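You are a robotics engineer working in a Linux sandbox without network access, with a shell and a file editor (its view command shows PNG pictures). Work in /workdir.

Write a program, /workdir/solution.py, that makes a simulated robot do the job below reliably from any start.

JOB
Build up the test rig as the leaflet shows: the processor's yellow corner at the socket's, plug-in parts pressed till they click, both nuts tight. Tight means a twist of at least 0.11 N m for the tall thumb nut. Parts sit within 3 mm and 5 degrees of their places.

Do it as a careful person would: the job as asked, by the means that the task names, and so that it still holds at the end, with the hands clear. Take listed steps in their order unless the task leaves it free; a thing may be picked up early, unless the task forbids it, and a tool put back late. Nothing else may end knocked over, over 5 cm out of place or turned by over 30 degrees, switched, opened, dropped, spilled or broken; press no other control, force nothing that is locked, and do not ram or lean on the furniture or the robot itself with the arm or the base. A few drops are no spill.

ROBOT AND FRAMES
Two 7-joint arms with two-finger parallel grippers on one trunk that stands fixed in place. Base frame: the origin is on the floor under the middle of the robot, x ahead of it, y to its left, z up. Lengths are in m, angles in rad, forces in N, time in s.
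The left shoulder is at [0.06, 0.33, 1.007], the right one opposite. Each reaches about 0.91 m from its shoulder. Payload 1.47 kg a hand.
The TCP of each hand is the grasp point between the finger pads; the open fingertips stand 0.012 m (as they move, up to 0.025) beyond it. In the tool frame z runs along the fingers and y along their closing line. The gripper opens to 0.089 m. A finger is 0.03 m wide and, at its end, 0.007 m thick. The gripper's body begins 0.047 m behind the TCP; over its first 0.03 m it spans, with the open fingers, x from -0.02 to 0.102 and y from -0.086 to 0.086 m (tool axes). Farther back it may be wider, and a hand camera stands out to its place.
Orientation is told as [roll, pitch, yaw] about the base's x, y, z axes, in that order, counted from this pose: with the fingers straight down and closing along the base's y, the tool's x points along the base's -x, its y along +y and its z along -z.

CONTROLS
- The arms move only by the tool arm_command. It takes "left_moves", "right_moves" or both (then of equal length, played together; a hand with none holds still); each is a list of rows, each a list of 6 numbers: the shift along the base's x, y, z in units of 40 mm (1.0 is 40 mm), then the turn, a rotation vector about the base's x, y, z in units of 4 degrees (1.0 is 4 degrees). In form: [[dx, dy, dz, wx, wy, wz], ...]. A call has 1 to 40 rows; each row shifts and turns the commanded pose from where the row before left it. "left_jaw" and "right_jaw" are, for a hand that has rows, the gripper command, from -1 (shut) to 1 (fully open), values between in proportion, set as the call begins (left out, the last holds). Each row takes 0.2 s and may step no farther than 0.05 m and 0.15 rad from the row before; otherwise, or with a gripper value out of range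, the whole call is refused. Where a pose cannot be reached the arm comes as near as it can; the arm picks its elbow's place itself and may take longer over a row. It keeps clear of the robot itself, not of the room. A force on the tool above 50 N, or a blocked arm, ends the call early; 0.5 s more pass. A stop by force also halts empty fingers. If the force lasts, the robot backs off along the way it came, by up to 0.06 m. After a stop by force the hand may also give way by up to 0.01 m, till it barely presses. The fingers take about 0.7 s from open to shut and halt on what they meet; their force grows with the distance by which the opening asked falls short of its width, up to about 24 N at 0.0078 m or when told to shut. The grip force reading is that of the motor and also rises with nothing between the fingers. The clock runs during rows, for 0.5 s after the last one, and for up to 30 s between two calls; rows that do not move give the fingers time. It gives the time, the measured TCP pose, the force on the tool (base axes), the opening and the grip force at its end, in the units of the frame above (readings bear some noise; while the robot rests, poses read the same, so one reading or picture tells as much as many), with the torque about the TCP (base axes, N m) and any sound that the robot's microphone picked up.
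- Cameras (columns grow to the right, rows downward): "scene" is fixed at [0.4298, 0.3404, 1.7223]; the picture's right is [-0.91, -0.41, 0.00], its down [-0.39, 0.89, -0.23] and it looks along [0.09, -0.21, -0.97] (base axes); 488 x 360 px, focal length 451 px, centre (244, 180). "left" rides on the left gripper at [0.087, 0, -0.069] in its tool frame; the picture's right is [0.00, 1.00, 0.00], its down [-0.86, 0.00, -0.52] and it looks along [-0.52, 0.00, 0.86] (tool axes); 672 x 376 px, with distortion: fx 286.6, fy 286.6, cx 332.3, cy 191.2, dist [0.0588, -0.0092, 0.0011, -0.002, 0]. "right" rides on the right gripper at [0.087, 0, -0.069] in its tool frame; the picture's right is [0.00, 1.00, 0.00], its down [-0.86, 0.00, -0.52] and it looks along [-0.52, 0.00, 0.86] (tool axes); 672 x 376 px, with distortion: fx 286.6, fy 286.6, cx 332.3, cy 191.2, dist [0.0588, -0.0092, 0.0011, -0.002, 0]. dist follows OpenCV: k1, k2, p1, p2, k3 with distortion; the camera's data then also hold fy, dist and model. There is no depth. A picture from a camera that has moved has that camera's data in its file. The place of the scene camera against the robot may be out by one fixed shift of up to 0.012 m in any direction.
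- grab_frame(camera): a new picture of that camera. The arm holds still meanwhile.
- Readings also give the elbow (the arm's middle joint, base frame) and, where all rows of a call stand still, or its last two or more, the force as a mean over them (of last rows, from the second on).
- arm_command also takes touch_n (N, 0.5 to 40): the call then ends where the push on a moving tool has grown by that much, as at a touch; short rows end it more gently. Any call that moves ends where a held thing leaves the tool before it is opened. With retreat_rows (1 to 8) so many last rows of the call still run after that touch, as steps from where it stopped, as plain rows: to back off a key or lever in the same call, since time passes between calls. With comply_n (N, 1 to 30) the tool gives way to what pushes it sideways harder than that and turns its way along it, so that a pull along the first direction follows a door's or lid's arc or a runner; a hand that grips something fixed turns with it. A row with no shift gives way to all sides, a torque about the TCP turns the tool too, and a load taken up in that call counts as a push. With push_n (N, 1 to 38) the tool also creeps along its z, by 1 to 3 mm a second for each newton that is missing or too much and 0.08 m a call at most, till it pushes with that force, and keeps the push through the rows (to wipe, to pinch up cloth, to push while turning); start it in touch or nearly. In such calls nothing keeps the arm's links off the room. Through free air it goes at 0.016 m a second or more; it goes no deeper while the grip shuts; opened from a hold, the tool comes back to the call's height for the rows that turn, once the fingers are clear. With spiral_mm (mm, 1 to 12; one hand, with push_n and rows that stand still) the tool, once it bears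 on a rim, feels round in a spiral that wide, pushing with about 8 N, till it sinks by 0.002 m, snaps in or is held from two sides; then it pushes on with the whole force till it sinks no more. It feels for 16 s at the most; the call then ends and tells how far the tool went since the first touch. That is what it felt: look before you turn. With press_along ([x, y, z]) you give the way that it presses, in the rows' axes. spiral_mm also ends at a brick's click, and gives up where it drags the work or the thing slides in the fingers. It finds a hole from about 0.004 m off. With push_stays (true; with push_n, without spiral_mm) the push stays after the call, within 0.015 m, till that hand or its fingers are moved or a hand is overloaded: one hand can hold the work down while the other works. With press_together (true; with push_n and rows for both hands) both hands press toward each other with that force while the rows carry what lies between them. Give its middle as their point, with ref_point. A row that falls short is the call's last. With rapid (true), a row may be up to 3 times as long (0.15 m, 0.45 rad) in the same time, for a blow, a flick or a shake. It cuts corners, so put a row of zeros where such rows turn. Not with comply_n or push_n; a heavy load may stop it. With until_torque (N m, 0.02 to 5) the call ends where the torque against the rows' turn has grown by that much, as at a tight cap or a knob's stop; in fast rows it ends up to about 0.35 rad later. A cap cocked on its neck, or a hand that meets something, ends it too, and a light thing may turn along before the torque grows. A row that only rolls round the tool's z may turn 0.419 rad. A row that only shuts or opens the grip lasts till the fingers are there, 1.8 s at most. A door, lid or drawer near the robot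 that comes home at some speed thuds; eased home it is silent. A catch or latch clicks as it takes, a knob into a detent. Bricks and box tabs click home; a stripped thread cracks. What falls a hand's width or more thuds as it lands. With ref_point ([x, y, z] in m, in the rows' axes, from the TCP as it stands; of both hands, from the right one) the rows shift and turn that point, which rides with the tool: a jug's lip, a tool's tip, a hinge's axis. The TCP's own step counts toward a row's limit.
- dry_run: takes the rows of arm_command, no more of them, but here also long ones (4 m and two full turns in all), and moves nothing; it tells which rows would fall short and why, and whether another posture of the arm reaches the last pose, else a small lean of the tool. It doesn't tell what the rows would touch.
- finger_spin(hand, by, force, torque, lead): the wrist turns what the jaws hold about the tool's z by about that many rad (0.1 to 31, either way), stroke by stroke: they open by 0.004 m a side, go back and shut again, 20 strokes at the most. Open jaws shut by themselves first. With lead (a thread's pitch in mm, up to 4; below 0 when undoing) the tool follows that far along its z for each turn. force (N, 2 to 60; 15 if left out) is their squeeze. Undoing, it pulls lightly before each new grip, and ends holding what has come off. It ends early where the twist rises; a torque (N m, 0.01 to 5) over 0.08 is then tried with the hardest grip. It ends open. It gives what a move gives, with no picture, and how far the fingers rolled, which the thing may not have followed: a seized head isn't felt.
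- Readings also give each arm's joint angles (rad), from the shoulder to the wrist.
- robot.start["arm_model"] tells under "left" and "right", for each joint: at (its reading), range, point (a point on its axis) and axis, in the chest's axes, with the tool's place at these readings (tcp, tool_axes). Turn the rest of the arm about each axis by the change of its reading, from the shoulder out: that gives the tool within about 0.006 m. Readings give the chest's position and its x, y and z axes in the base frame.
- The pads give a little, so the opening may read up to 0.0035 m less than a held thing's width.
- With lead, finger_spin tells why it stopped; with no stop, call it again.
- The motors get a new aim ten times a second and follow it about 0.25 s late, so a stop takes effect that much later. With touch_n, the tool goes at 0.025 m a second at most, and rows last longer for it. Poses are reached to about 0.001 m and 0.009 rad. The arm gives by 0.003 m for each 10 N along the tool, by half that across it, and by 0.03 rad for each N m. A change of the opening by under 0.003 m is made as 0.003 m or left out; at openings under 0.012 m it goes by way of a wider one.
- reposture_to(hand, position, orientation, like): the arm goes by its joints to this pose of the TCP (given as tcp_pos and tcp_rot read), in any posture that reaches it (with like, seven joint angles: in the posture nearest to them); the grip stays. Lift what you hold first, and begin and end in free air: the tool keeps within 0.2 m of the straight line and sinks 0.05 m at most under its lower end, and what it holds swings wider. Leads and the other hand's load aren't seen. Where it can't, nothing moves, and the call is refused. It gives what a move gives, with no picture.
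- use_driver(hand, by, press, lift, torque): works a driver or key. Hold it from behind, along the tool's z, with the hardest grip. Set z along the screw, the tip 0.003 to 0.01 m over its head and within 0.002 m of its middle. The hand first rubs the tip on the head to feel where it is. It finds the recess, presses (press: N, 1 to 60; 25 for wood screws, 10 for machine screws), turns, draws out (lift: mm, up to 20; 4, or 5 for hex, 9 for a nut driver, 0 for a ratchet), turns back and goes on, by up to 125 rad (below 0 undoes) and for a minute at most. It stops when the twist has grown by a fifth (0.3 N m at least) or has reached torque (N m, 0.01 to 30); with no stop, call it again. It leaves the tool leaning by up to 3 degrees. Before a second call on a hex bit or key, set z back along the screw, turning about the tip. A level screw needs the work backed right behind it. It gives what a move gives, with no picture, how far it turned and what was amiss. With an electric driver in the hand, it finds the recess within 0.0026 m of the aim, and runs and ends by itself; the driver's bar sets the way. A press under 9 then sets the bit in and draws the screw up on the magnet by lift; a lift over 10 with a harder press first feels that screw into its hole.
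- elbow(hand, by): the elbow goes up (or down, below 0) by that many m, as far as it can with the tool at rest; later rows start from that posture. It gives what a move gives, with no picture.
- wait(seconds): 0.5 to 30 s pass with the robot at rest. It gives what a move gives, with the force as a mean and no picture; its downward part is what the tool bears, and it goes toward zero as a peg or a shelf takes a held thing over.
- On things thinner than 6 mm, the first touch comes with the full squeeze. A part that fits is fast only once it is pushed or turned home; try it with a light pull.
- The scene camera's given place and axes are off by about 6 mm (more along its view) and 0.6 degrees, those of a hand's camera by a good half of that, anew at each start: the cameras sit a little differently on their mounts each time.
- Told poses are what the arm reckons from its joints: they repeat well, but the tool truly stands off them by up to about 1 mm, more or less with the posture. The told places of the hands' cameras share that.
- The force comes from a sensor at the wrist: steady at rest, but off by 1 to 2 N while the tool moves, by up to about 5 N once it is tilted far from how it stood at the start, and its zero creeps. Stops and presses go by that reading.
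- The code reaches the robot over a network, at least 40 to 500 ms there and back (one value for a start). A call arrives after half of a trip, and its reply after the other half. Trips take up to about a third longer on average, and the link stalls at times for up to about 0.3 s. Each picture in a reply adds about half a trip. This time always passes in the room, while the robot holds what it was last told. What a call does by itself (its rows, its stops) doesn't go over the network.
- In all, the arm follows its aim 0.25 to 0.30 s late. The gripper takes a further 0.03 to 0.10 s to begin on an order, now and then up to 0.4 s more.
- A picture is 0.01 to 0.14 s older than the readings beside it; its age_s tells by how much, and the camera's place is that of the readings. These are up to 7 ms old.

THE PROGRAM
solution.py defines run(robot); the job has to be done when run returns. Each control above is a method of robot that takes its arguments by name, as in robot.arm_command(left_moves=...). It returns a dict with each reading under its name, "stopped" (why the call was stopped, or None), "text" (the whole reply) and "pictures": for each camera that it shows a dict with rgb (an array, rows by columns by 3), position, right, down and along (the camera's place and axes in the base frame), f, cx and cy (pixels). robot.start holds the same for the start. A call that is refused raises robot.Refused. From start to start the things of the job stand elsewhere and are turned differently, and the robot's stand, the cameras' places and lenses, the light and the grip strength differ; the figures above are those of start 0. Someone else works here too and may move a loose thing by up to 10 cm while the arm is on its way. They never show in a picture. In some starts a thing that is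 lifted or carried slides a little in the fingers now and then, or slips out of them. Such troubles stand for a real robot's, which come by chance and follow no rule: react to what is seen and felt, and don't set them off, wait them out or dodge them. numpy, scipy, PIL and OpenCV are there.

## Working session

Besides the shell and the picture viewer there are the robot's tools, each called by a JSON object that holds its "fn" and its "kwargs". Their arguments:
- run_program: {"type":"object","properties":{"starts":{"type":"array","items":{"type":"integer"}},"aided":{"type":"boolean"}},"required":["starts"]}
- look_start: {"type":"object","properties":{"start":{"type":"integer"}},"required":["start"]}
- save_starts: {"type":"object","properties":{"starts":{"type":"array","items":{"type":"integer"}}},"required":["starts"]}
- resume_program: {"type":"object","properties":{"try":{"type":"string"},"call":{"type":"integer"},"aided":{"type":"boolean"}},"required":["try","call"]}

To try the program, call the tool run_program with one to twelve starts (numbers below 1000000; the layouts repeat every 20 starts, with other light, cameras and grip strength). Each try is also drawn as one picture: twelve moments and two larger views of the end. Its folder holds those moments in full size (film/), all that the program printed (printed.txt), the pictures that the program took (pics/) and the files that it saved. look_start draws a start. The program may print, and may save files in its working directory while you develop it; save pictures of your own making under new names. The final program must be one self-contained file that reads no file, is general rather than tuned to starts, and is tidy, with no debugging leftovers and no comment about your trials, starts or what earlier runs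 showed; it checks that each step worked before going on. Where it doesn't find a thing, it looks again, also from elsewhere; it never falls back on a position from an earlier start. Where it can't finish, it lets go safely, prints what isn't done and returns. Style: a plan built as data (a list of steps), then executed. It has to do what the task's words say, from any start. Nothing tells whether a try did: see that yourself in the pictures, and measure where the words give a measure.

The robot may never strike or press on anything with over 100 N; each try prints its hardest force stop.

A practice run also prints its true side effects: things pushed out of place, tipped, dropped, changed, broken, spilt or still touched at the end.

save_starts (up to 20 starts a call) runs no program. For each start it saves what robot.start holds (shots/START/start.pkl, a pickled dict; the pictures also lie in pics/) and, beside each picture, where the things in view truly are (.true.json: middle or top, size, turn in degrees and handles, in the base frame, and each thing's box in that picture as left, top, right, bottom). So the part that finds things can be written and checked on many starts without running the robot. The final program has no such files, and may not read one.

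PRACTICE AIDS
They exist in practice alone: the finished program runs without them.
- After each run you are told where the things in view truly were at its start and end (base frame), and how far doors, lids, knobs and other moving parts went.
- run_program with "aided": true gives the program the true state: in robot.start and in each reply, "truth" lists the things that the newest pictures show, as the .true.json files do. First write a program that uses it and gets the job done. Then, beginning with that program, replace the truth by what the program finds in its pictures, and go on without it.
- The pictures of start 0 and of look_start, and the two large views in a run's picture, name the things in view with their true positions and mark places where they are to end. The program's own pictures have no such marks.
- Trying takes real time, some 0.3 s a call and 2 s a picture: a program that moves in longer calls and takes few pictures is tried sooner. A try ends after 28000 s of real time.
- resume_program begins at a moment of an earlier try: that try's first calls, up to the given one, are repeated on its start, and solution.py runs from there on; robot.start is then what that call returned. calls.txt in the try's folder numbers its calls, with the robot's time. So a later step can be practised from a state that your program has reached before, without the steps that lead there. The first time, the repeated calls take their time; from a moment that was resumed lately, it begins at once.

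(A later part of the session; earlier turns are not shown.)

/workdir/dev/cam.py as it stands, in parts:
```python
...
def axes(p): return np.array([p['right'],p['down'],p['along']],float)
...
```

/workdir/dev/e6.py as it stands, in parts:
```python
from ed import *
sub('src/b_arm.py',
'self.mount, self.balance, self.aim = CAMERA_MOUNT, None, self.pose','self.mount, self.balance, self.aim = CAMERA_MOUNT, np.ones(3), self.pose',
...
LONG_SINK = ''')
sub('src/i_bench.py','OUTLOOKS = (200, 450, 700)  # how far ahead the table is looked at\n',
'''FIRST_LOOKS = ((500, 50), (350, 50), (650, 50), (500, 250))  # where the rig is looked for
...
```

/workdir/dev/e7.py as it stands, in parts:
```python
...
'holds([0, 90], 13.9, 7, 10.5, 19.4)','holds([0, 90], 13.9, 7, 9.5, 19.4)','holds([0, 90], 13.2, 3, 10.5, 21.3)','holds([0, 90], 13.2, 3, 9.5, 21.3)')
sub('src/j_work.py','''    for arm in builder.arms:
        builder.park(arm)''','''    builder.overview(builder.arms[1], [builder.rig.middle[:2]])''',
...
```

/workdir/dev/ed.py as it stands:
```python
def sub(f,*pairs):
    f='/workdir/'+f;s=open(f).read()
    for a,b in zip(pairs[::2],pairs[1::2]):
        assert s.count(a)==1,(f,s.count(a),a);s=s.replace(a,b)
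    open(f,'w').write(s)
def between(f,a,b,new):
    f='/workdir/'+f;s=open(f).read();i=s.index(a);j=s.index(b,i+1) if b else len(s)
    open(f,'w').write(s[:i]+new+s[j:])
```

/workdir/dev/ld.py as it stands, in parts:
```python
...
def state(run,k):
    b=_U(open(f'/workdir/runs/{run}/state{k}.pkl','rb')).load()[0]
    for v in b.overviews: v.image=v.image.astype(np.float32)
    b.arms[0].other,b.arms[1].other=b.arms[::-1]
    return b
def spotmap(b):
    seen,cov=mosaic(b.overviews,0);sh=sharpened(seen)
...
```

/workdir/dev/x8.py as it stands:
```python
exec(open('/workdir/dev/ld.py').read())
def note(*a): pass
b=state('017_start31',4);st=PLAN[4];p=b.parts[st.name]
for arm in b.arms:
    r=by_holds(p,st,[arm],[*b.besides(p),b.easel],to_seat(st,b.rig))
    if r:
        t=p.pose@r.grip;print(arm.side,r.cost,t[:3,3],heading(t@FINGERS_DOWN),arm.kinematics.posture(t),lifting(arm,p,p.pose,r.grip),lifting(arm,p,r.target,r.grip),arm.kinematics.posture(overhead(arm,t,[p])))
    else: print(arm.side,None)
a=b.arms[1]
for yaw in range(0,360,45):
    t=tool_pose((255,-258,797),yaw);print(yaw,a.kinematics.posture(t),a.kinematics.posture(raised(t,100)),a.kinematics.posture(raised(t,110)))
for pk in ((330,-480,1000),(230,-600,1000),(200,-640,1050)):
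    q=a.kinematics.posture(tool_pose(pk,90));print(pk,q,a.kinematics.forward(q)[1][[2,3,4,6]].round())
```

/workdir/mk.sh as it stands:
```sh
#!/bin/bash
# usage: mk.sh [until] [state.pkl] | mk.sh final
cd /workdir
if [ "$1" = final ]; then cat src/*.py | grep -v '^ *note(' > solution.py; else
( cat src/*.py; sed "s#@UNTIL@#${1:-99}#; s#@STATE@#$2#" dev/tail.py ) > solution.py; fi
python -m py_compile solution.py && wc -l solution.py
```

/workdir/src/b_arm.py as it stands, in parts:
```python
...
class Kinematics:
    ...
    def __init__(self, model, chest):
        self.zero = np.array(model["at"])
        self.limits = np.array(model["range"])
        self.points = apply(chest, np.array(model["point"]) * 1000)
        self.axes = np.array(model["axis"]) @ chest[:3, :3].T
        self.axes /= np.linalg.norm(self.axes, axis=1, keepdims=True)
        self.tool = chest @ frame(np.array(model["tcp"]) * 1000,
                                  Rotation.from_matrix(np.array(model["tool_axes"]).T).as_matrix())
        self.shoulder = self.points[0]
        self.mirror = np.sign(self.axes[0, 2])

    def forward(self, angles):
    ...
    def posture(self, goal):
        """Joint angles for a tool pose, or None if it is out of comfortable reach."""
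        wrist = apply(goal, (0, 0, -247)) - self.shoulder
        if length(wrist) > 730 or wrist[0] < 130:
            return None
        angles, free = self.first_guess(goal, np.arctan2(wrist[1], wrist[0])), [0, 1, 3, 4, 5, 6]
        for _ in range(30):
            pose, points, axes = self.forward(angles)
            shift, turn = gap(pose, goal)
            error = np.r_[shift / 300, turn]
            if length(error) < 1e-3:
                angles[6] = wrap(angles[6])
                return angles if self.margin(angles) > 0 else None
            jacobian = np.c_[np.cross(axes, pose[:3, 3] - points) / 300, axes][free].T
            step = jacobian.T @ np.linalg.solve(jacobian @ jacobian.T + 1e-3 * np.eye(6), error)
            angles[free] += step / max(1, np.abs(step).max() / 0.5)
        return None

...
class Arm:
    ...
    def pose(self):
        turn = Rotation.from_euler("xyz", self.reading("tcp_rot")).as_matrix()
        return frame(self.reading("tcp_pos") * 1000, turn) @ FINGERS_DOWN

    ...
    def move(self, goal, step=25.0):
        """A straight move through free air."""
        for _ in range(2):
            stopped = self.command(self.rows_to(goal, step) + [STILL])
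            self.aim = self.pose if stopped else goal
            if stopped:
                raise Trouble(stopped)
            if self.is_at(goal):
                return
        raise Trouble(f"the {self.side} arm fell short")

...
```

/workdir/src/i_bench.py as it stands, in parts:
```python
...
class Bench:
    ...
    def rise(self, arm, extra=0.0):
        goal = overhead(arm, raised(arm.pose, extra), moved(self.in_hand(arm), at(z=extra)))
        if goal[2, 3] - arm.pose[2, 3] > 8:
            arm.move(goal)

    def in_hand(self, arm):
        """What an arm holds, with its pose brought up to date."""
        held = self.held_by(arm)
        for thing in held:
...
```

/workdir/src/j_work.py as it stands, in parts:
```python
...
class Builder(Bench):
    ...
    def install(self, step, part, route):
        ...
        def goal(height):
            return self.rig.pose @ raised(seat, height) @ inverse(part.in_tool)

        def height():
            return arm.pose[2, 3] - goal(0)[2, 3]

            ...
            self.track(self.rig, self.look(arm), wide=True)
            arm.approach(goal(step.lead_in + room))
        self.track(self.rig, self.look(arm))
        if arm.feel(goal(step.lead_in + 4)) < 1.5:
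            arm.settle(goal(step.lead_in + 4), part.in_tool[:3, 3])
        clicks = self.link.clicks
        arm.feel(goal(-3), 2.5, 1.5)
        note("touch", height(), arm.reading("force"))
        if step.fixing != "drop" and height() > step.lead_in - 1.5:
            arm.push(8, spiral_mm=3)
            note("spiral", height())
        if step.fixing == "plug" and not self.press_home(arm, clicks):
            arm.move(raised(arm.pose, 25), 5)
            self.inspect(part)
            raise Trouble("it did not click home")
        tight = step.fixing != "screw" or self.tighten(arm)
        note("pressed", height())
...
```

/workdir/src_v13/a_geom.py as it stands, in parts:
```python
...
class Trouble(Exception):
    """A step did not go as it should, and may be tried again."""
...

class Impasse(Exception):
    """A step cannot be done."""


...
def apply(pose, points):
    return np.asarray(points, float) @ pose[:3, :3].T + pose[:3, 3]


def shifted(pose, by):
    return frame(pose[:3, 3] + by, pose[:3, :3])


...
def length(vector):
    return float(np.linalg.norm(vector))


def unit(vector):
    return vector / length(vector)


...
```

```bash
cd /workdir; python - <<'E'
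import sys; sys.path.insert(0,'dev')
from ed import *
sub('src/b_arm.py','''        self.mirror = np.sign(self.axes[0, 2])
''','''        self.other_shoulder = self.shoulder[:2] * (1, -1) + (20, 70 * np.sign(self.shoulder[1]))  # its inner end
        self.mirror = np.sign(self.axes[0, 2])
''','''        if length(wrist) > 730 or wrist[0] < 130:
            return None
''','''        hand, camera = apply(goal, [(0, 0, -90), (105, 0, -90)])[:, :2] - self.other_shoulder
        if length(wrist) > 730 or wrist[0] < 130 or length(hand) < 165 or length(camera) < 100:
            return None
''','''raise Trouble(f"the {self.side} arm fell short")''','''raise Shortfall(f"the {self.side} arm fell short")''')
sub('src/a_geom.py','''class Impasse(''','''class Shortfall(Trouble):
    """An arm could not get as far as it was told."""


class Impasse(''')
sub('src/i_bench.py','''        if goal[2, 3] - arm.pose[2, 3] > 8:
            arm.move(goal)
''','''        if goal[2, 3] - arm.pose[2, 3] > 8:
            try:
                arm.move(goal)
            except Shortfall:
                arm.move(shifted(goal, 60 * unit((450, 200 * arm.outward, goal[2, 3]) - goal[:3, 3])))
''')
sub('src/j_work.py','''height() > step.lead_in - 1.5:''','''height() > step.lead_in - (3.2 if step.fixing == "screw" else 1.5):''')
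E
cd dev; python x8.py | head -2; cd ..; ./tr.sh 017_start28 14 16 'holder|arm_|route|!!!|search' 170 | sed -n 1,200p | grep -v "^ fit.*fitted" | cut -c1-150 | sed -n 8,75p
```

```text
 fit#183 track holder q0.59 n1212 [0.26 -0.21 -1.05 -0.09 0.08 0. ]
449 1054s arm_ l {'touch_n': 3.0} [495.6 215.4 791.3] F [-0.3 -0.6 -0.2] w 16.4 
450 1055s arm_ l {'left_jaw': -1.0} [495.6 215.4 791.3] F [-0.8 -0.6 -0.1] w 2.8 
451 1057s arm_ l [495.4 215.5 799.9] F [-0.7 -0.6 -0.1] w 2.8 
452 1058s arm_ l [495.7 214.8 894.7] F [-0.3 -0.7 -0.4] w 2.8 
!!!! network card: it slipped out of the fingers
454 1061s arm_ l {'left_jaw': -1.0} [490.8 64.8 895.4] F [-0.6 -0.5 0.2] w 0.0 
 route take hand_over install ('l', (4.7), 'w62.1/72.1', 'g', 'slant', 0, 71, array([15., -3., 29.]), array([-1. , -0.1, 0. ])) ('r', (0.4), 'w2.7/12.
472 1123s arm_ l {'left_jaw': 0.62} [516.9 178.2 875.5] F [-0.1 -0.1 0. ] w 72.1 
474 1127s arm_ l {'touch_n': 5} [517.2 177.8 804.9] F [-0.3 -0.5 0.3] w 72.1 
476 1129s arm_ l {'touch_n': 5} [517.1 177.8 794.2] F [-0.4 -0.7 0.1] w 72.1 
478 1131s arm_ l {'touch_n': 3.0} [515.9 178.3 777.6] F [-0.3 -0.3 0.1] w 72.1 
479 1133s arm_ l {'touch_n': 2} [516.3 177.8 773.3] F [-0.7 -0.4 0.9] w 72.1 stopped in row 7 (left hand): TOUCH
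480 1134s arm_ l [516.5 177.9 775.5] F [-0.3 -0.3 0.4] w 72.1 
481 1136s arm_ l {'left_jaw': -1.0} [518.5 176.6 785.8] F [-6.9 1.2 17.8] w 13.6 
482 1139s arm_ l {'left_jaw': 0.62} [518.7 176.6 787.7] F [-0.3 -0.6 0.2] w 72.1 
483 1140s arm_ l [516.6 177.8 807.3] F [-0.4 -0.5 -0.4] w 72.1 
484 1142s arm_ l [518.5 176.7 819. ] F [-0.4 -0.6 -0.2] w 72.1 
485 1143s arm_ l [518.9 176.5 875.6] F [-0.5 -0.3 0.1] w 72.1 
487 1147s arm_ l {'left_jaw': -0.55} [350.4 81.7 1035.5] F [-0.2 -0.2 0. ] w 19.6 
493 1154s arm_ r {'right_jaw': -0.55} [351.5 -148.6 1035.2] F [0. 0. -0.4] w 19.9 
 search rig 0.51 (array([418.71, -31.91]), 0)
 search tray 0.77 (array([321.99, -235.67]), 0)
 search holder 0.41 (array([400.76, 184.39]), 1)
!!!! network card: the fingers did not close on it
 route take hand_over install ('l', (3.3), 'w62.5/72.5', '', 'slant', 6, 70, array([11., -5., 13.]), array([-1., 0., 0.])) ('r', (0.4), 'w2.7/12.7', '
515 1240s arm_ l {'left_jaw': 0.63} [571.1 159.8 876.9] F [-0.1 -0.4 0.1] w 72.4 
517 1244s arm_ l {'touch_n': 5} [571.5 159.8 801.9] F [-0.7 -0.8 0.6] w 72.4 
519 1246s arm_ l {'touch_n': 5} [570.6 160.8 791.4] F [-0.5 -0.1 0.4] w 72.4 
521 1248s arm_ l {'touch_n': 3.0} [568.7 163. 769.8] F [-0.4 -0.6 0.1] w 72.4 
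522 1250s arm_ l {'left_jaw': -1.0} [568.9 162.5 771.5] F [-0.5 -0.9 3.2] w 63.3 
523 1252s arm_ l [569.9 161.7 779.8] F [-0.5 -0.4 -0.5] w 63.3 
524 1253s arm_ l [569.8 162.1 877.1] F [-0.7 -0.3 -0.1] w 63.3 
526 1257s arm_ r {'right_jaw': -0.71} [330.5 -480.1 999.8] F [-0.3 0. -0.3] w 12.9 
528 1264s arm_ r [435.5 -32.6 1120.1] F [-0.5 -0.2 -0.4] w 12.9 
529 1267s arm_ r [436. -32.7 1120.6] F [-0.5 -0.1 -0.2] w 12.9 
531 1269s arm_ r [434.5 14.7 1136.5] F [-0.2 0. -0.1] w 12.9 
533 1271s arm_ r [436. -32.4 1120.3] F [-0.6 0. -0.2] w 12.9 
536 1274s arm_ r [435.2 -15.4 1076.5] F [-0.5 0.1 -0.2] w 12.9 
537 1277s arm_ r {'touch_n': 3.0} [436.2 -1.3 1034.8] F [-0.4 -0.1 -0.1] w 12.9 
538 1278s arm_ r {'right_jaw': -1.0} [436.6 -1.2 1034.8] F [-0.5 1. -0.1] w 2.8 
539 1279s arm_ l {'left_jaw': 0.63} [430.3 22.8 1010.4] F [-0.6 -0.3 -0.2] w 73.1 
540 1281s arm_ l [428.6 107.5 1040.1] F [-0.6 -0.3 -0.2] w 73.1 
544 1291s arm_ r {'touch_n': 5} [477. 11.1 837.1] F [-0.6 -0.1 -0.3] w 2.8 
546 1294s arm_ r {'touch_n': 5} [477.3 11.1 821.9] F [-0.6 -0.2 -0.3] w 2.8 
548 1296s arm_ r {'touch_n': 3.0} [477.7 11.8 816.7] F [-0.4 0.1 -0.1] w 2.8 
549 1299s arm_ r {'touch_n': 2.5} [478.2 11.7 804.3] F [-0.5 -0.1 0.1] w 2.8 stopped in row 10 (right hand): TOUCH
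550 1301s arm_ r {'push_n': 20} [477.8 11.3 802.9] F [-4.5 -3.7 23.2] w 2.8 heard: snap
551 1303s arm_ r {'push_n': 1.5} [477.8 11.5 803. ] F [1.6 -0.6 1.7] w 2.8 
552 1304s arm_ r {'right_jaw': -0.76} [476.9 11.6 801.9] F [-0.6 0.1 -0.2] w 10.9 
553 1306s arm_ r [476.8 11.6 846.3] F [-0.5 0.1 -0.4] w 10.9 
 route take install ('l', (1.0), 'w4.6/18.6', '', 'slant', 0, 0, array([0., 0., 79.]), array([0., 0., -1.]))
555 1308s arm_ r [476.3 11.1 874.9] F [-0.3 0.1 -0.4] w 10.9 
558 1316s arm_ l {'left_jaw': -0.58} [466.9 134.5 875.1] F [-0.4 -0.2 0.2] w 19.2 
 fit#241 track holder q0.43 n1338 [-0.11 0.25 -0.79 -0.1 -0.06 -0.12]
!!!! flash drive: it is not in its place
 route take install ('l', (1.0), 'w4.6/18.6', '', 'slant', 2, 0, array([0., 0., 79.]), array([0., 0., -1.]))
585 1388s arm_ l {'left_jaw': -0.58} [519. 133.5 876.4] F [-0.4 -0.5 0.7] w 19.2 
587 1390s arm_ l {'touch_n': 5} [518.8 132.4 867.1] F [-0.5 -0.4 0.1] w 19.2 
589 1391s arm_ l {'touch_n': 5} [517.4 133.2 856.2] F [-0.5 -0.4 0.6] w 19.2 
591 1394s arm_ l {'touch_n': 3.0} [516.6 133.2 825.6] F [-0.7 -0.5 0.3] w 19.2 
592 1395s arm_ l {'left_jaw': -1.0} [516.7 133.3 825.5] F [0. -0.5 0.3] w 5.3 
593 1397s arm_ l [517.4 133. 834.5] F [-0.3 -0.2 0.1] w 4.9 
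594 1398s arm_ l [517.2 132.4 928.6] F [-0.2 -0.3 0.1] w 4.9 
597 1406s arm_ l {'touch_n': 5} [486.4 -105.3 868.7] F [-0.1 -0.2 0.5] w 4.9 
599 1409s arm_ l {'touch_n': 5} [486.3 -104.9 854.1] F [-0.2 -0.2 0.5] w 4.9 
601 1411s arm_ l {'touch_n': 3.0} [486.6 -105.3 848.2] F [-0.5 -0.3 0.3] w 4.9 
602 1412s arm_ l [486.5 -105.3 848.2] F [-0.5 -0.3 0.4] w 4.9 Traceback (most recent call last):
  File "/workdir/dev/x8.py", line 5, in <module>
    r=by_holds(p,st,[arm],[*b.besides(p),b.easel],to_seat(st,b.rig))
  File "/workdir/src/h_grasp.py", line 160, in by_holds
    efforts = {arm: lifting(arm, part, part.pose, grip) for arm in arms}
                    ~~~~~~~^^^^^^^^^^^^^^^^^^^^^^^^^^^^
  File "/workdir/src/h_grasp.py", line 120, in lifting
    low = strain(arm, pose @ grip)
  File "/workdir/src/h_grasp.py", line 111, in strain
    angles = arm.kinematics.posture(goal)
  File "/workdir/src/b_arm.py", line 36, in posture
    hand, camera = apply(goal, [(0, 0, -90), (105, 0, -90)])[:, :2] - self.other_shoulder
                                                                      ^^^^^^^^^^^^^^^^^^^
AttributeError: 'Kinematics' object has no attribute 'other_shoulder'
```

```bash
cd /workdir; python - <<'E'
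import sys; sys.path.insert(0,'dev')
from ed import *
sub('dev/ld.py','''    b.arms[0].other,b.arms[1].other=b.arms[::-1]
''','''    b.arms[0].other,b.arms[1].other=b.arms[::-1]
    for a in b.arms: a.kinematics.other_shoulder=a.kinematics.shoulder[:2]*(1,-1)+(20,70*a.outward)
''')
E
cd dev; python x8.py | head -2; cd ..; ./mk.sh
```

```text
left 2.670171597234339 [ 254.47 -257.51  795.55] 45.20128336759828 [ 1.25  0.7   0.    1.56  0.01  0.89 -1.11] 0.7111800205603099 0.08210128707416998 [ 1.25  0.56  0.    1.46  0.01  1.12 -1.11]
right None
2313 solution.py
```

{"fn": "run_program", "kwargs": {"starts": [51,36,37,38,39,40,41,42,43,44,45,46]}}

```text
start 51: the program ran to its end; ended at 1379 s after 522 calls; force stops 0; side effects: none; picture: runs/022_start51/film.png
truly, at the start (base frame, m): test rig middle [0.381, -0.03, 0.76], turned -93.0 degrees; test processor middle [0.275, -0.207, 0.76], turned -90.0 degrees; processor cooler middle [0.36, -0.214, 0.752], turned -89.0 degrees; memory module middle [0.36, 0.183, 0.765], turned -178.0 degrees; memory module middle [0.402, 0.184, 0.765], turned -178.0 degrees; graphics card middle [0.494, 0.188, 0.783], turned -88.0 degrees; network card middle [0.441, 0.219, 0.778], turned -88.0 degrees; flash drive middle [0.448, 0.139, 0.788], turned -88.0 degrees; clock module middle [0.309, 0.144, 0.765], turned -88.0 degrees; square heat sink middle [0.538, -0.195, 0.747], turned 85.0 degrees; long heat sink middle [0.419, -0.288, 0.746], turned 95.0 degrees; tall thumb nut middle [0.255, -0.258, 0.764], turned 90.0 degrees; tall thumb nut middle [0.293, -0.294, 0.764], turned 90.0 degrees; cooler fan middle [0.476, -0.222, 0.746], turned -79.0 degrees; card holder middle [0.38, 0.183, 0.748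], turned -88.0 degrees; processor holder middle [0.275, -0.245, 0.749], turned -90.0 degrees
truly, at the end (base frame, m): test rig middle [0.379, -0.029, 0.76], turned -93.0 degrees; processor cooler middle [0.345, -0.015, 0.779], turned 87.0 degrees; memory module middle [0.345, -0.111, 0.778], turned -93.0 degrees; memory module middle [0.346, -0.089, 0.778], turned -93.0 degrees; graphics card middle [0.474, -0.022, 0.796], turned -93.0 degrees; network card middle [0.437, 0.017, 0.791], turned -93.0 degrees; flash drive middle [0.441, -0.106, 0.801], turned -93.0 degrees; round beeper middle [0.288, 0.048, 0.771], turned -89.0 degrees; start module middle [0.286, 0.014, 0.772], turned -94.0 degrees; code display middle [0.282, -0.021, 0.778], turned -93.0 degrees; clock module middle [0.28, -0.06, 0.778], turned -93.0 degrees; square heat sink middle [0.433, -0.054, 0.767], turned 87.0 degrees; long heat sink middle [0.395, -0.018, 0.769], turned 87.0 degrees; tall thumb nut middle [0.346, 0.027, 0.787], turned -67.0 degrees; tall thumb nut middle [0.342, -0.057, 0.787], turned 153.0 degrees; cooler fan middle [0.345, -0.015, 0.794], turned -94.0 degrees
cooler: the cooler is not where it was
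cpu 122

start 36: the program ran to its end; ended at 1119 s after 502 calls; force stops 0; side effects: none; picture: runs/022_start36/film.png
truly, at the start (base frame, m): test rig middle [0.616, 0.07, 0.76], turned -88.0 degrees; test processor middle [0.476, -0.089, 0.76], turned -87.0 degrees; processor cooler middle [0.566, -0.112, 0.752], turned -89.0 degrees; memory module middle [0.548, 0.284, 0.765], turned 177.0 degrees; memory module middle [0.59, 0.282, 0.765], turned 177.0 degrees; graphics card middle [0.682, 0.276, 0.783], turned -93.0 degrees; network card middle [0.632, 0.313, 0.778], turned -93.0 degrees; flash drive middle [0.632, 0.232, 0.788], turned -93.0 degrees; round beeper middle [0.451, 0.333, 0.758], turned -93.0 degrees; start module middle [0.446, 0.253, 0.759], turned -93.0 degrees; code display middle [0.498, 0.33, 0.765], turned -93.0 degrees; clock module middle [0.494, 0.25, 0.765], turned -93.0 degrees; square heat sink middle [0.746, -0.148, 0.747], turned 75.0 degrees; long heat sink middle [0.64, -0.171, 0.746], turned -113.0 degrees; tall thumb nut middle [0.458, -0.141, 0.764], turned 93.0 degrees; tall thumb nut middle [0.498, -0.175, 0.764], turned 93.0 degrees
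truly, at the end (base frame, m): test rig middle [0.615, 0.071, 0.76], turned -88.0 degrees; processor cooler middle [0.579, 0.081, 0.779], turned -88.0 degrees; memory module middle [0.588, -0.014, 0.778], turned -88.0 degrees; memory module middle [0.587, 0.008, 0.778], turned -88.0 degrees; graphics card middle [0.709, 0.086, 0.796], turned -88.0 degrees; network card middle [0.669, 0.122, 0.791], turned -89.0 degrees; flash drive middle [0.684, 0.0, 0.801], turned -88.0 degrees; code display middle [0.517, 0.07, 0.778], turned -88.0 degrees; clock module middle [0.519, 0.031, 0.778], turned -88.0 degrees; square heat sink middle [0.671, 0.05, 0.767], turned -178.0 degrees; long heat sink middle [0.63, 0.083, 0.769], turned -88.0 degrees; tall thumb nut middle [0.58, 0.039, 0.787], turned -155.0 degrees; cooler fan middle [0.579, 0.081, 0.794], turned 2.0 degrees; card holder middle [0.567, 0.283, 0.748], turned -93.0 degrees
cpu 117

start 37: the program ran to its end; ended at 1211 s after 494 calls; force stops 0; side effects: none; picture: runs/022_start37/film.png
truly, at the start (base frame, m): test rig middle [0.633, 0.016, 0.76], turned -91.0 degrees; test processor middle [0.482, -0.15, 0.76], turned -101.0 degrees; processor cooler middle [0.597, -0.161, 0.752], turned -90.0 degrees; memory module middle [0.607, 0.233, 0.765], turned -179.0 degrees; memory module middle [0.649, 0.233, 0.765], turned -179.0 degrees; graphics card middle [0.742, 0.235, 0.783], turned -89.0 degrees; network card middle [0.689, 0.268, 0.778], turned -89.0 degrees; flash drive middle [0.695, 0.187, 0.788], turned -89.0 degrees; round beeper middle [0.507, 0.274, 0.758], turned -89.0 degrees; start module middle [0.508, 0.194, 0.759], turned -89.0 degrees; code display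 middle [0.555, 0.275, 0.765], turned -89.0 degrees; clock module middle [0.556, 0.195, 0.765], turned -89.0 degrees; square heat sink middle [0.855, -0.245, 0.747], turned -107.0 degrees; long heat sink middle [0.778, -0.148, 0.746], turned -145.0 degrees; tall thumb nut middle [0.452, -0.196, 0.764], turned 79.0 degrees; tall thumb nut middle [0.483, -0.238, 0.764], turned 79.0 degrees
truly, at the end (base frame, m): test rig middle [0.633, 0.016, 0.76], turned -91.0 degrees; processor cooler middle [0.597, 0.028, 0.779], turned -92.0 degrees; memory module middle [0.601, -0.068, 0.778], turned -91.0 degrees; memory module middle [0.602, -0.046, 0.778], turned -91.0 degrees; graphics card middle [0.727, 0.026, 0.796], turned -91.0 degrees; network card middle [0.688, 0.064, 0.791], turned -91.0 degrees; flash drive middle [0.697, -0.059, 0.801], turned -91.0 degrees; round beeper middle [0.538, 0.089, 0.771], turned 89.0 degrees; start module middle [0.537, 0.055, 0.771], turned 89.0 degrees; code display middle [0.535, 0.02, 0.778], turned -91.0 degrees; clock module middle [0.535, -0.019, 0.778], turned -92.0 degrees; square heat sink middle [0.687, -0.007, 0.767], turned -90.0 degrees; long heat sink middle [0.648, 0.027, 0.769], turned 89.0 degrees; tall thumb nut middle [0.598, 0.07, 0.787], turned -105.0 degrees; tall thumb nut middle [0.596, -0.014, 0.787], turned -85.0 degrees; cooler fan middle [0.597, 0.028, 0.794], turned 89.0 degrees
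cpu 116

start 38: the program ran to its end; ended at 1158 s after 510 calls; force stops 0; side effects: none; picture: runs/022_start38/film.png
truly, at the start (base frame, m): test rig middle [0.449, 0.071, 0.76], turned -91.0 degrees; test processor middle [0.335, -0.097, 0.76], turned -94.0 degrees; processor cooler middle [0.474, -0.139, 0.752], turned -13.0 degrees; memory module middle [0.436, 0.29, 0.765], turned 179.0 degrees; memory module middle [0.478, 0.289, 0.765], turned 179.0 degrees; graphics card middle [0.571, 0.288, 0.783], turned -91.0 degrees; network card middle [0.519, 0.322, 0.778], turned -91.0 degrees; flash drive middle [0.522, 0.241, 0.788], turned -91.0 degrees; round beeper middle [0.337, 0.335, 0.758], turned -91.0 degrees; start module middle [0.336, 0.255, 0.759], turned -91.0 degrees; code display middle [0.385, 0.334, 0.765], turned -91.0 degrees; clock module middle [0.384, 0.254, 0.765], turned -91.0 degrees; square heat sink middle [0.625, -0.031, 0.747], turned 69.0 degrees; long heat sink middle [0.638, 0.041, 0.746], turned 113.0 degrees; tall thumb nut middle [0.312, -0.146, 0.764], turned 86.0 degrees; tall thumb nut middle [0.347, -0.185, 0.764], turned 86.0 degrees
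truly, at the end (base frame, m): test rig middle [0.449, 0.071, 0.76], turned -91.0 degrees; processor cooler middle [0.414, 0.083, 0.779], turned 89.0 degrees; memory module middle [0.418, -0.013, 0.778], turned -91.0 degrees; memory module middle [0.418, 0.009, 0.778], turned -91.0 degrees; graphics card middle [0.544, 0.082, 0.796], turned -91.0 degrees; network card middle [0.505, 0.12, 0.791], turned -91.0 degrees; flash drive middle [0.514, -0.003, 0.801], turned -91.0 degrees; round beeper middle [0.354, 0.144, 0.771], turned 94.0 degrees; start module middle [0.353, 0.11, 0.771], turned 89.0 degrees; code display middle [0.351, 0.075, 0.778], turned -91.0 degrees; clock module middle [0.351, 0.036, 0.778], turned -91.0 degrees; square heat sink middle [0.504, 0.048, 0.767], turned 179.0 degrees; long heat sink middle [0.464, 0.082, 0.769], turned 89.0 degrees; tall thumb nut middle [0.414, 0.125, 0.787], turned 115.0 degrees; tall thumb nut middle [0.413, 0.041, 0.787], turned 66.0 degrees; cooler fan middle [0.414, 0.083, 0.794], turned 179.0 degrees
cpu 124

start 39: the program ran to its end; ended at 1102 s after 512 calls; force stops 0; side effects: none; picture: runs/022_start39/film.png
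truly, at the start (base frame, m): test rig middle [0.495, 0.068, 0.76], turned -91.0 degrees; test processor middle [0.389, -0.096, 0.76], turned -96.0 degrees; processor cooler middle [0.481, -0.144, 0.752], turned -87.0 degrees; memory module middle [0.45, 0.29, 0.765], turned -176.0 degrees; memory module middle [0.491, 0.293, 0.765], turned -176.0 degrees; graphics card middle [0.584, 0.3, 0.783], turned -86.0 degrees; network card middle [0.529, 0.33, 0.778], turned -86.0 degrees; flash drive middle [0.54, 0.25, 0.788], turned -86.0 degrees; round beeper middle [0.347, 0.326, 0.758], turned -86.0 degrees; start module middle [0.353, 0.246, 0.759], turned -86.0 degrees; code display middle [0.394, 0.329, 0.765], turned -86.0 degrees; clock module middle [0.401, 0.249, 0.765], turned -86.0 degrees; square heat sink middle [0.561, -0.195, 0.747], turned 180.0 degrees; long heat sink middle [0.679, -0.105, 0.746], turned -36.0 degrees; tall thumb nut middle [0.364, -0.144, 0.764], turned 84.0 degrees; tall thumb nut middle [0.398, -0.184, 0.764], turned 84.0 degrees
truly, at the end (base frame, m): test rig middle [0.495, 0.069, 0.76], turned -91.0 degrees; processor cooler middle [0.46, 0.082, 0.779], turned -91.0 degrees; memory module middle [0.464, -0.015, 0.778], turned -91.0 degrees; memory module middle [0.464, 0.007, 0.778], turned -91.0 degrees; graphics card middle [0.59, 0.079, 0.796], turned -91.0 degrees; network card middle [0.551, 0.117, 0.791], turned -91.0 degrees; flash drive middle [0.56, -0.005, 0.801], turned -91.0 degrees; round beeper middle [0.401, 0.142, 0.771], turned -91.0 degrees; start module middle [0.4, 0.108, 0.771], turned -92.0 degrees; code display middle [0.398, 0.073, 0.778], turned -91.0 degrees; clock module middle [0.397, 0.034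, 0.778], turned -92.0 degrees; square heat sink middle [0.55, 0.046, 0.767], turned 89.0 degrees; long heat sink middle [0.511, 0.08, 0.769], turned -91.0 degrees; tall thumb nut middle [0.46, 0.123, 0.787], turned -70.0 degrees; tall thumb nut middle [0.459, 0.039, 0.787], turned 52.0 degrees; cooler fan middle [0.46, 0.082, 0.794], turned -1.0 degrees
long heat sink: the long heat sink is not where it was
cpu 126

start 40: the program ran to its end; ended at 1318 s after 503 calls; force stops 0; side effects: none; picture: runs/022_start40/film.png
truly, at the start (base frame, m): test rig middle [0.565, 0.115, 0.76], turned -90.0 degrees; test processor middle [0.426, -0.039, 0.76], turned -91.0 degrees; processor cooler middle [0.551, -0.09, 0.752], turned 20.0 degrees; memory module middle [0.545, 0.324, 0.765], turned 178.0 degrees; memory module middle [0.587, 0.322, 0.765], turned 178.0 degrees; graphics card middle [0.679, 0.319, 0.783], turned -92.0 degrees; network card middle [0.628, 0.355, 0.778], turned -92.0 degrees; flash drive middle [0.63, 0.274, 0.788], turned -92.0 degrees; round beeper middle [0.446, 0.37, 0.758], turned -92.0 degrees; start module middle [0.443, 0.29, 0.759], turned -92.0 degrees; code display middle [0.494, 0.369, 0.765], turned -92.0 degrees; clock module middle [0.492, 0.289, 0.765], turned -92.0 degrees; square heat sink middle [0.412, 0.15, 0.747], turned -100.0 degrees; long heat sink middle [0.746, -0.027, 0.746], turned 117.0 degrees; tall thumb nut middle [0.405, -0.09, 0.764], turned 89.0 degrees; tall thumb nut middle [0.442, -0.126, 0.764], turned 89.0 degrees
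truly, at the end (base frame, m): test rig middle [0.565, 0.115, 0.76], turned -90.0 degrees; processor cooler middle [0.529, 0.127, 0.779], turned 90.0 degrees; memory module middle [0.535, 0.031, 0.778], turned -90.0 degrees; memory module middle [0.535, 0.053, 0.778], turned -90.0 degrees; graphics card middle [0.659, 0.127, 0.796], turned -90.0 degrees; network card middle [0.619, 0.165, 0.791], turned -90.0 degrees; flash drive middle [0.631, 0.042, 0.801], turned -90.0 degrees; round beeper middle [0.468, 0.187, 0.771], turned -90.0 degrees; start module middle [0.468, 0.153, 0.771], turned -90.0 degrees; code display middle [0.467, 0.118, 0.778], turned -90.0 degrees; clock module middle [0.467, 0.079, 0.779], turned -89.0 degrees; square heat sink middle [0.62, 0.093, 0.767], turned 180.0 degrees; long heat sink middle [0.58, 0.127, 0.769], turned 90.0 degrees; tall thumb nut middle [0.528, 0.169, 0.787], turned 112.0 degrees; tall thumb nut middle [0.529, 0.085, 0.787], turned -114.0 degrees; cooler fan middle [0.529, 0.127, 0.794], turned -90.0 degrees
fan: the fan is not where it was
cpu 137

start 41: the program ran to its end; ended at 1158 s after 497 calls; force stops 0; side effects: none; picture: runs/022_start41/film.png
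truly, at the start (base frame, m): test rig middle [0.465, -0.035, 0.76], turned -90.0 degrees; test processor middle [0.31, -0.186, 0.76], turned -92.0 degrees; processor cooler middle [0.407, -0.24, 0.752], turned 102.0 degrees; memory module middle [0.433, 0.181, 0.765], turned -177.0 degrees; memory module middle [0.475, 0.183, 0.765], turned -177.0 degrees; graphics card middle [0.568, 0.187, 0.783], turned -87.0 degrees; network card middle [0.514, 0.218, 0.778], turned -87.0 degrees; flash drive middle [0.522, 0.138, 0.788], turned -87.0 degrees; round beeper middle [0.332, 0.22, 0.758], turned -87.0 degrees; start module middle [0.335, 0.14, 0.759], turned -87.0 degrees; code display middle [0.379, 0.222, 0.765], turned -87.0 degrees; clock module middle [0.383, 0.142, 0.765], turned -87.0 degrees; square heat sink middle [0.498, -0.213, 0.747], turned 92.0 degrees; long heat sink middle [0.629, -0.093, 0.746], turned 45.0 degrees; tall thumb nut middle [0.288, -0.236, 0.764], turned 88.0 degrees; tall thumb nut middle [0.324, -0.273, 0.764], turned 88.0 degrees
truly, at the end (base frame, m): test rig middle [0.464, -0.035, 0.76], turned -90.0 degrees; processor cooler middle [0.428, -0.022, 0.779], turned 90.0 degrees; memory module middle [0.433, -0.119, 0.778], turned -90.0 degrees; memory module middle [0.433, -0.097, 0.778], turned -90.0 degrees; graphics card middle [0.558, -0.024, 0.796], turned -90.0 degrees; network card middle [0.519, 0.014, 0.791], turned -90.0 degrees; flash drive middle [0.529, -0.109, 0.801], turned -90.0 degrees; round beeper middle [0.368, 0.037, 0.771], turned -90.0 degrees; start module middle [0.368, 0.003, 0.771], turned -91.0 degrees; code display middle [0.366, -0.032, 0.778], turned -90.0 degrees; clock module middle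 [0.366, -0.071, 0.778], turned -91.0 degrees; square heat sink middle [0.519, -0.058, 0.767], turned 90.0 degrees; long heat sink middle [0.479, -0.023, 0.769], turned 90.0 degrees; tall thumb nut middle [0.428, 0.019, 0.787], turned 112.0 degrees; tall thumb nut middle [0.427, -0.065, 0.787], turned 119.0 degrees; cooler fan middle [0.428, -0.022, 0.794], turned 0.0 degrees
cpu 133

start 42: the program ran to its end; ended at 1114 s after 513 calls; force stops 0; side effects: none; picture: runs/022_start42/film.png
truly, at the start (base frame, m): test rig middle [0.459, 0.067, 0.76], turned -87.0 degrees; test processor middle [0.307, -0.102, 0.76], turned -86.0 degrees; processor cooler middle [0.497, -0.118, 0.752], turned -115.0 degrees; memory module middle [0.462, 0.286, 0.765], turned -180.0 degrees; memory module middle [0.504, 0.286, 0.765], turned -180.0 degrees; graphics card middle [0.597, 0.286, 0.783], turned -90.0 degrees; network card middle [0.545, 0.32, 0.778], turned -90.0 degrees; flash drive middle [0.55, 0.239, 0.788], turned -90.0 degrees; round beeper middle [0.362, 0.328, 0.758], turned -90.0 degrees; start module middle [0.363, 0.248, 0.759], turned -90.0 degrees; code display middle [0.41, 0.328, 0.765], turned -90.0 degrees; clock module middle [0.411, 0.248, 0.765], turned -90.0 degrees; square heat sink middle [0.639, 0.026, 0.747], turned 44.0 degrees; long heat sink middle [0.694, -0.142, 0.746], turned 102.0 degrees; tall thumb nut middle [0.291, -0.154, 0.764], turned 94.0 degrees; tall thumb nut middle [0.332, -0.187, 0.764], turned 94.0 degrees
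truly, at the end (base frame, m): test rig middle [0.459, 0.067, 0.76], turned -88.0 degrees; processor cooler middle [0.423, 0.077, 0.779], turned -87.0 degrees; memory module middle [0.433, -0.018, 0.778], turned -87.0 degrees; memory module middle [0.432, 0.004, 0.778], turned -87.0 degrees; graphics card middle [0.553, 0.083, 0.796], turned -88.0 degrees; network card middle [0.512, 0.119, 0.791], turned -87.0 degrees; flash drive middle [0.528, -0.003, 0.801], turned -88.0 degrees; round beeper middle [0.36, 0.135, 0.771], turned -88.0 degrees; start module middle [0.362, 0.101, 0.771], turned -88.0 degrees; code display middle [0.361, 0.066, 0.778], turned -88.0 degrees; clock module middle [0.363, 0.027, 0.779], turned -88.0 degrees; square heat sink middle [0.515, 0.047, 0.767], turned -178.0 degrees; long heat sink middle [0.474, 0.079, 0.769], turned 92.0 degrees; tall thumb nut middle [0.421, 0.119, 0.787], turned 119.0 degrees; tall thumb nut middle [0.425, 0.035, 0.787], turned 73.0 degrees; cooler fan middle [0.423, 0.077, 0.794], turned -87.0 degrees
long heat sink: the long heat sink is not where it was
cpu 137

start 43: the program ran to its end; ended at 1078 s after 511 calls; force stops 0; side effects: none; picture: runs/022_start43/film.png
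truly, at the start (base frame, m): test rig middle [0.405, 0.068, 0.76], turned -88.0 degrees; test processor middle [0.27, -0.092, 0.76], turned -90.0 degrees; processor cooler middle [0.378, -0.146, 0.752], turned -105.0 degrees; memory module middle [0.436, 0.276, 0.765], turned -180.0 degrees; memory module middle [0.478, 0.276, 0.765], turned -180.0 degrees; graphics card middle [0.571, 0.276, 0.783], turned -90.0 degrees; network card middle [0.518, 0.309, 0.778], turned -90.0 degrees; flash drive middle [0.523, 0.229, 0.788], turned -90.0 degrees; round beeper middle [0.336, 0.319, 0.758], turned -90.0 degrees; start module middle [0.336, 0.239, 0.759], turned -90.0 degrees; code display middle [0.384, 0.319, 0.765], turned -90.0 degrees; clock module middle [0.384, 0.239, 0.765], turned -90.0 degrees; square heat sink middle [0.595, 0.137, 0.747], turned 3.0 degrees; long heat sink middle [0.602, 0.062, 0.746], turned -114.0 degrees; tall thumb nut middle [0.25, -0.143, 0.764], turned 90.0 degrees; tall thumb nut middle [0.288, -0.179, 0.764], turned 90.0 degrees
truly, at the end (base frame, m): test rig middle [0.405, 0.068, 0.76], turned -88.0 degrees; processor cooler middle [0.369, 0.079, 0.779], turned 92.0 degrees; memory module middle [0.377, -0.017, 0.778], turned -88.0 degrees; memory module middle [0.377, 0.005, 0.778], turned -88.0 degrees; graphics card middle [0.499, 0.083, 0.796], turned -88.0 degrees; network card middle [0.458, 0.119, 0.791], turned -88.0 degrees; flash drive middle [0.473, -0.003, 0.801], turned -89.0 degrees; round beeper middle [0.306, 0.137, 0.771], turned -88.0 degrees; start module middle [0.307, 0.103, 0.771], turned -89.0 degrees; code display middle [0.307, 0.068, 0.778], turned -88.0 degrees; clock module middle [0.308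, 0.029, 0.778], turned -89.0 degrees; square heat sink middle [0.46, 0.048, 0.767], turned 2.0 degrees; long heat sink middle [0.419, 0.08, 0.769], turned -88.0 degrees; tall thumb nut middle [0.367, 0.121, 0.787], turned 112.0 degrees; tall thumb nut middle [0.37, 0.037, 0.787], turned 27.0 degrees; cooler fan middle [0.369, 0.079, 0.794], turned 2.0 degrees
cpu 119

start 44: the program ran to its end; ended at 2408 s after 863 calls; force stops 0; side effects: none; picture: runs/022_start44/film.png
truly, at the start (base frame, m): test rig middle [0.597, 0.076, 0.76], turned -89.0 degrees; test processor middle [0.505, -0.103, 0.76], turned -87.0 degrees; processor cooler middle [0.653, -0.112, 0.752], turned 114.0 degrees; memory module middle [0.63, 0.301, 0.765], turned -179.0 degrees; memory module middle [0.672, 0.302, 0.765], turned -179.0 degrees; graphics card middle [0.764, 0.304, 0.783], turned -89.0 degrees; network card middle [0.711, 0.336, 0.778], turned -89.0 degrees; flash drive middle [0.718, 0.256, 0.788], turned -89.0 degrees; round beeper middle [0.529, 0.342, 0.758], turned -89.0 degrees; start module middle [0.53, 0.262, 0.759], turned -89.0 degrees; code display middle [0.577, 0.343, 0.765], turned -89.0 degrees; clock module middle [0.579, 0.263, 0.765], turned -89.0 degrees; square heat sink middle [0.811, -0.179, 0.747], turned -59.0 degrees; long heat sink middle [0.784, 0.124, 0.746], turned -164.0 degrees; tall thumb nut middle [0.488, -0.155, 0.764], turned 93.0 degrees; tall thumb nut middle [0.528, -0.189, 0.764], turned 93.0 degrees
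truly, at the end (base frame, m): test rig middle [0.595, 0.075, 0.76], turned -89.0 degrees; processor cooler middle [0.56, 0.086, 0.779], turned 91.0 degrees; memory module middle [0.566, -0.009, 0.778], turned -89.0 degrees; memory module middle [0.566, 0.013, 0.778], turned -89.0 degrees; graphics card middle [0.409, 0.001, 0.748], turned -158.0 degrees; network card middle [0.709, 0.336, 0.778], turned -89.0 degrees; flash drive middle [0.715, 0.256, 0.788], turned -89.0 degrees; round beeper middle [0.499, 0.146, 0.771], turned 91.0 degrees; start module middle [0.499, 0.112, 0.771], turned 90.0 degrees; code display middle [0.498, 0.077, 0.778], turned -90.0 degrees; clock module middle [0.501, 0.038, 0.779], turned -89.0 degrees; square heat sink middle [0.651, 0.054, 0.767], turned -89.0 degrees; long heat sink middle [0.61, 0.087, 0.769], turned 91.0 degrees; tall thumb nut middle [0.559, 0.129, 0.787], turned 161.0 degrees; tall thumb nut middle [0.56, 0.045, 0.787], turned -58.0 degrees; cooler fan middle [0.56, 0.086, 0.794], turned -179.0 degrees
cooler: the cooler is not where it was
graphics card: it slipped out of the fingers
graphics card: it offers no grip
graphics card: it did not click home
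graphics card: it slipped out of the fingers
graphics card: the hand met something
graphics card: it offers no grip
graphics card: it is not where it was
graphics card: it offers no grip
graphics card: it is not where it was
graphics card: it offers no grip
Stopped at the graphics card: it cannot be found. Not done: graphics card, network card, flash drive.
cpu 770

start 45: the program ran to its end; ended at 1630 s after 668 calls; force stops 0; side effects: none; picture: runs/022_start45/film.png
truly, at the start (base frame, m): test rig middle [0.546, -0.032, 0.76], turned -89.0 degrees; test processor middle [0.443, -0.204, 0.76], turned -93.0 degrees; processor cooler middle [0.535, -0.218, 0.752], turned -91.0 degrees; memory module middle [0.567, 0.181, 0.765], turned 176.0 degrees; memory module middle [0.609, 0.178, 0.765], turned 176.0 degrees; graphics card middle [0.701, 0.172, 0.783], turned -94.0 degrees; network card middle [0.651, 0.209, 0.778], turned -94.0 degrees; flash drive middle [0.65, 0.129, 0.788], turned -94.0 degrees; round beeper middle [0.47, 0.23, 0.758], turned -94.0 degrees; start module middle [0.464, 0.151, 0.759], turned -94.0 degrees; code display middle [0.517, 0.227, 0.765], turned -94.0 degrees; clock module middle [0.513, 0.148, 0.765], turned -94.0 degrees; square heat sink middle [0.702, -0.016, 0.747], turned -15.0 degrees; long heat sink middle [0.715, -0.196, 0.746], turned 51.0 degrees; tall thumb nut middle [0.421, -0.253, 0.764], turned 87.0 degrees; tall thumb nut middle [0.457, -0.291, 0.764], turned 87.0 degrees
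truly, at the end (base frame, m): test rig middle [0.546, -0.033, 0.76], turned -89.0 degrees; processor cooler middle [0.51, -0.021, 0.779], turned -89.0 degrees; memory module middle [0.516, -0.117, 0.778], turned -89.0 degrees; memory module middle [0.516, -0.095, 0.778], turned -89.0 degrees; graphics card middle [0.64, -0.02, 0.796], turned -90.0 degrees; network card middle [0.6, 0.017, 0.791], turned -90.0 degrees; flash drive middle [0.612, -0.105, 0.801], turned -90.0 degrees; round beeper middle [0.449, 0.038, 0.771], turned -89.0 degrees; start module middle [0.449, 0.004, 0.771], turned -90.0 degrees; code display middle [0.448, -0.031, 0.778], turned -90.0 degrees; clock module middle [0.448, -0.07, 0.778], turned -89.0 degrees; square heat sink middle [0.601, -0.054, 0.767], turned 1.0 degrees; long heat sink middle [0.561, -0.021, 0.769], turned 91.0 degrees; tall thumb nut middle [0.509, 0.021, 0.787], turned -112.0 degrees; tall thumb nut middle [0.51, -0.063, 0.787], turned 23.0 degrees; cooler fan middle [0.51, -0.021, 0.794], turned 0.0 degrees
processor: it is not in its seat
processor: the fingers did not close on it
processor: the fingers did not close on it
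processor: the fingers did not close on it
cpu 270

start 46: the program ran to its end; ended at 1130 s after 513 calls; force stops 0; side effects: none; picture: runs/022_start46/film.png
truly, at the start (base frame, m): test rig middle [0.6, -0.083, 0.76], turned -89.0 degrees; test processor middle [0.42, -0.196, 0.76], turned -88.0 degrees; processor cooler middle [0.52, -0.292, 0.752], turned -98.0 degrees; memory module middle [0.581, 0.143, 0.765], turned 179.0 degrees; memory module middle [0.623, 0.142, 0.765], turned 179.0 degrees; graphics card middle [0.715, 0.14, 0.783], turned -91.0 degrees; network card middle [0.664, 0.174, 0.778], turned -91.0 degrees; flash drive middle [0.667, 0.094, 0.788], turned -91.0 degrees; round beeper middle [0.482, 0.188, 0.758], turned -91.0 degrees; start module middle [0.48, 0.108, 0.759], turned -91.0 degrees; code display middle [0.53, 0.187, 0.765], turned -91.0 degrees; clock module middle [0.528, 0.107, 0.765], turned -91.0 degrees; square heat sink middle [0.729, -0.315, 0.747], turned -70.0 degrees; long heat sink middle [0.732, -0.259, 0.746], turned 153.0 degrees; tall thumb nut middle [0.402, -0.248, 0.764], turned 92.0 degrees; tall thumb nut middle [0.441, -0.282, 0.764], turned 92.0 degrees
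truly, at the end (base frame, m): test rig middle [0.6, -0.083, 0.76], turned -89.0 degrees; processor cooler middle [0.564, -0.07, 0.779], turned -89.0 degrees; memory module middle [0.571, -0.167, 0.778], turned -89.0 degrees; memory module middle [0.571, -0.145, 0.778], turned -89.0 degrees; graphics card middle [0.695, -0.069, 0.796], turned -89.0 degrees; network card middle [0.655, -0.032, 0.791], turned -89.0 degrees; flash drive middle [0.667, -0.155, 0.801], turned -89.0 degrees; round beeper middle [0.503, -0.012, 0.771], turned -89.0 degrees; start module middle [0.504, -0.046, 0.771], turned -90.0 degrees; code display middle [0.502, -0.081, 0.778], turned -89.0 degrees; clock module middle [0.503, -0.12, 0.778], turned -89.0 degrees; square heat sink middle [0.656, -0.104, 0.767], turned -89.0 degrees; long heat sink middle [0.615, -0.07, 0.769], turned 91.0 degrees; tall thumb nut middle [0.564, -0.029, 0.787], turned -22.0 degrees; tall thumb nut middle [0.565, -0.113, 0.787], turned -27.0 degrees; cooler fan middle [0.564, -0.07, 0.794], turned 1.0 degrees
square heat sink: the square heat sink is not where it was
cpu 130
```

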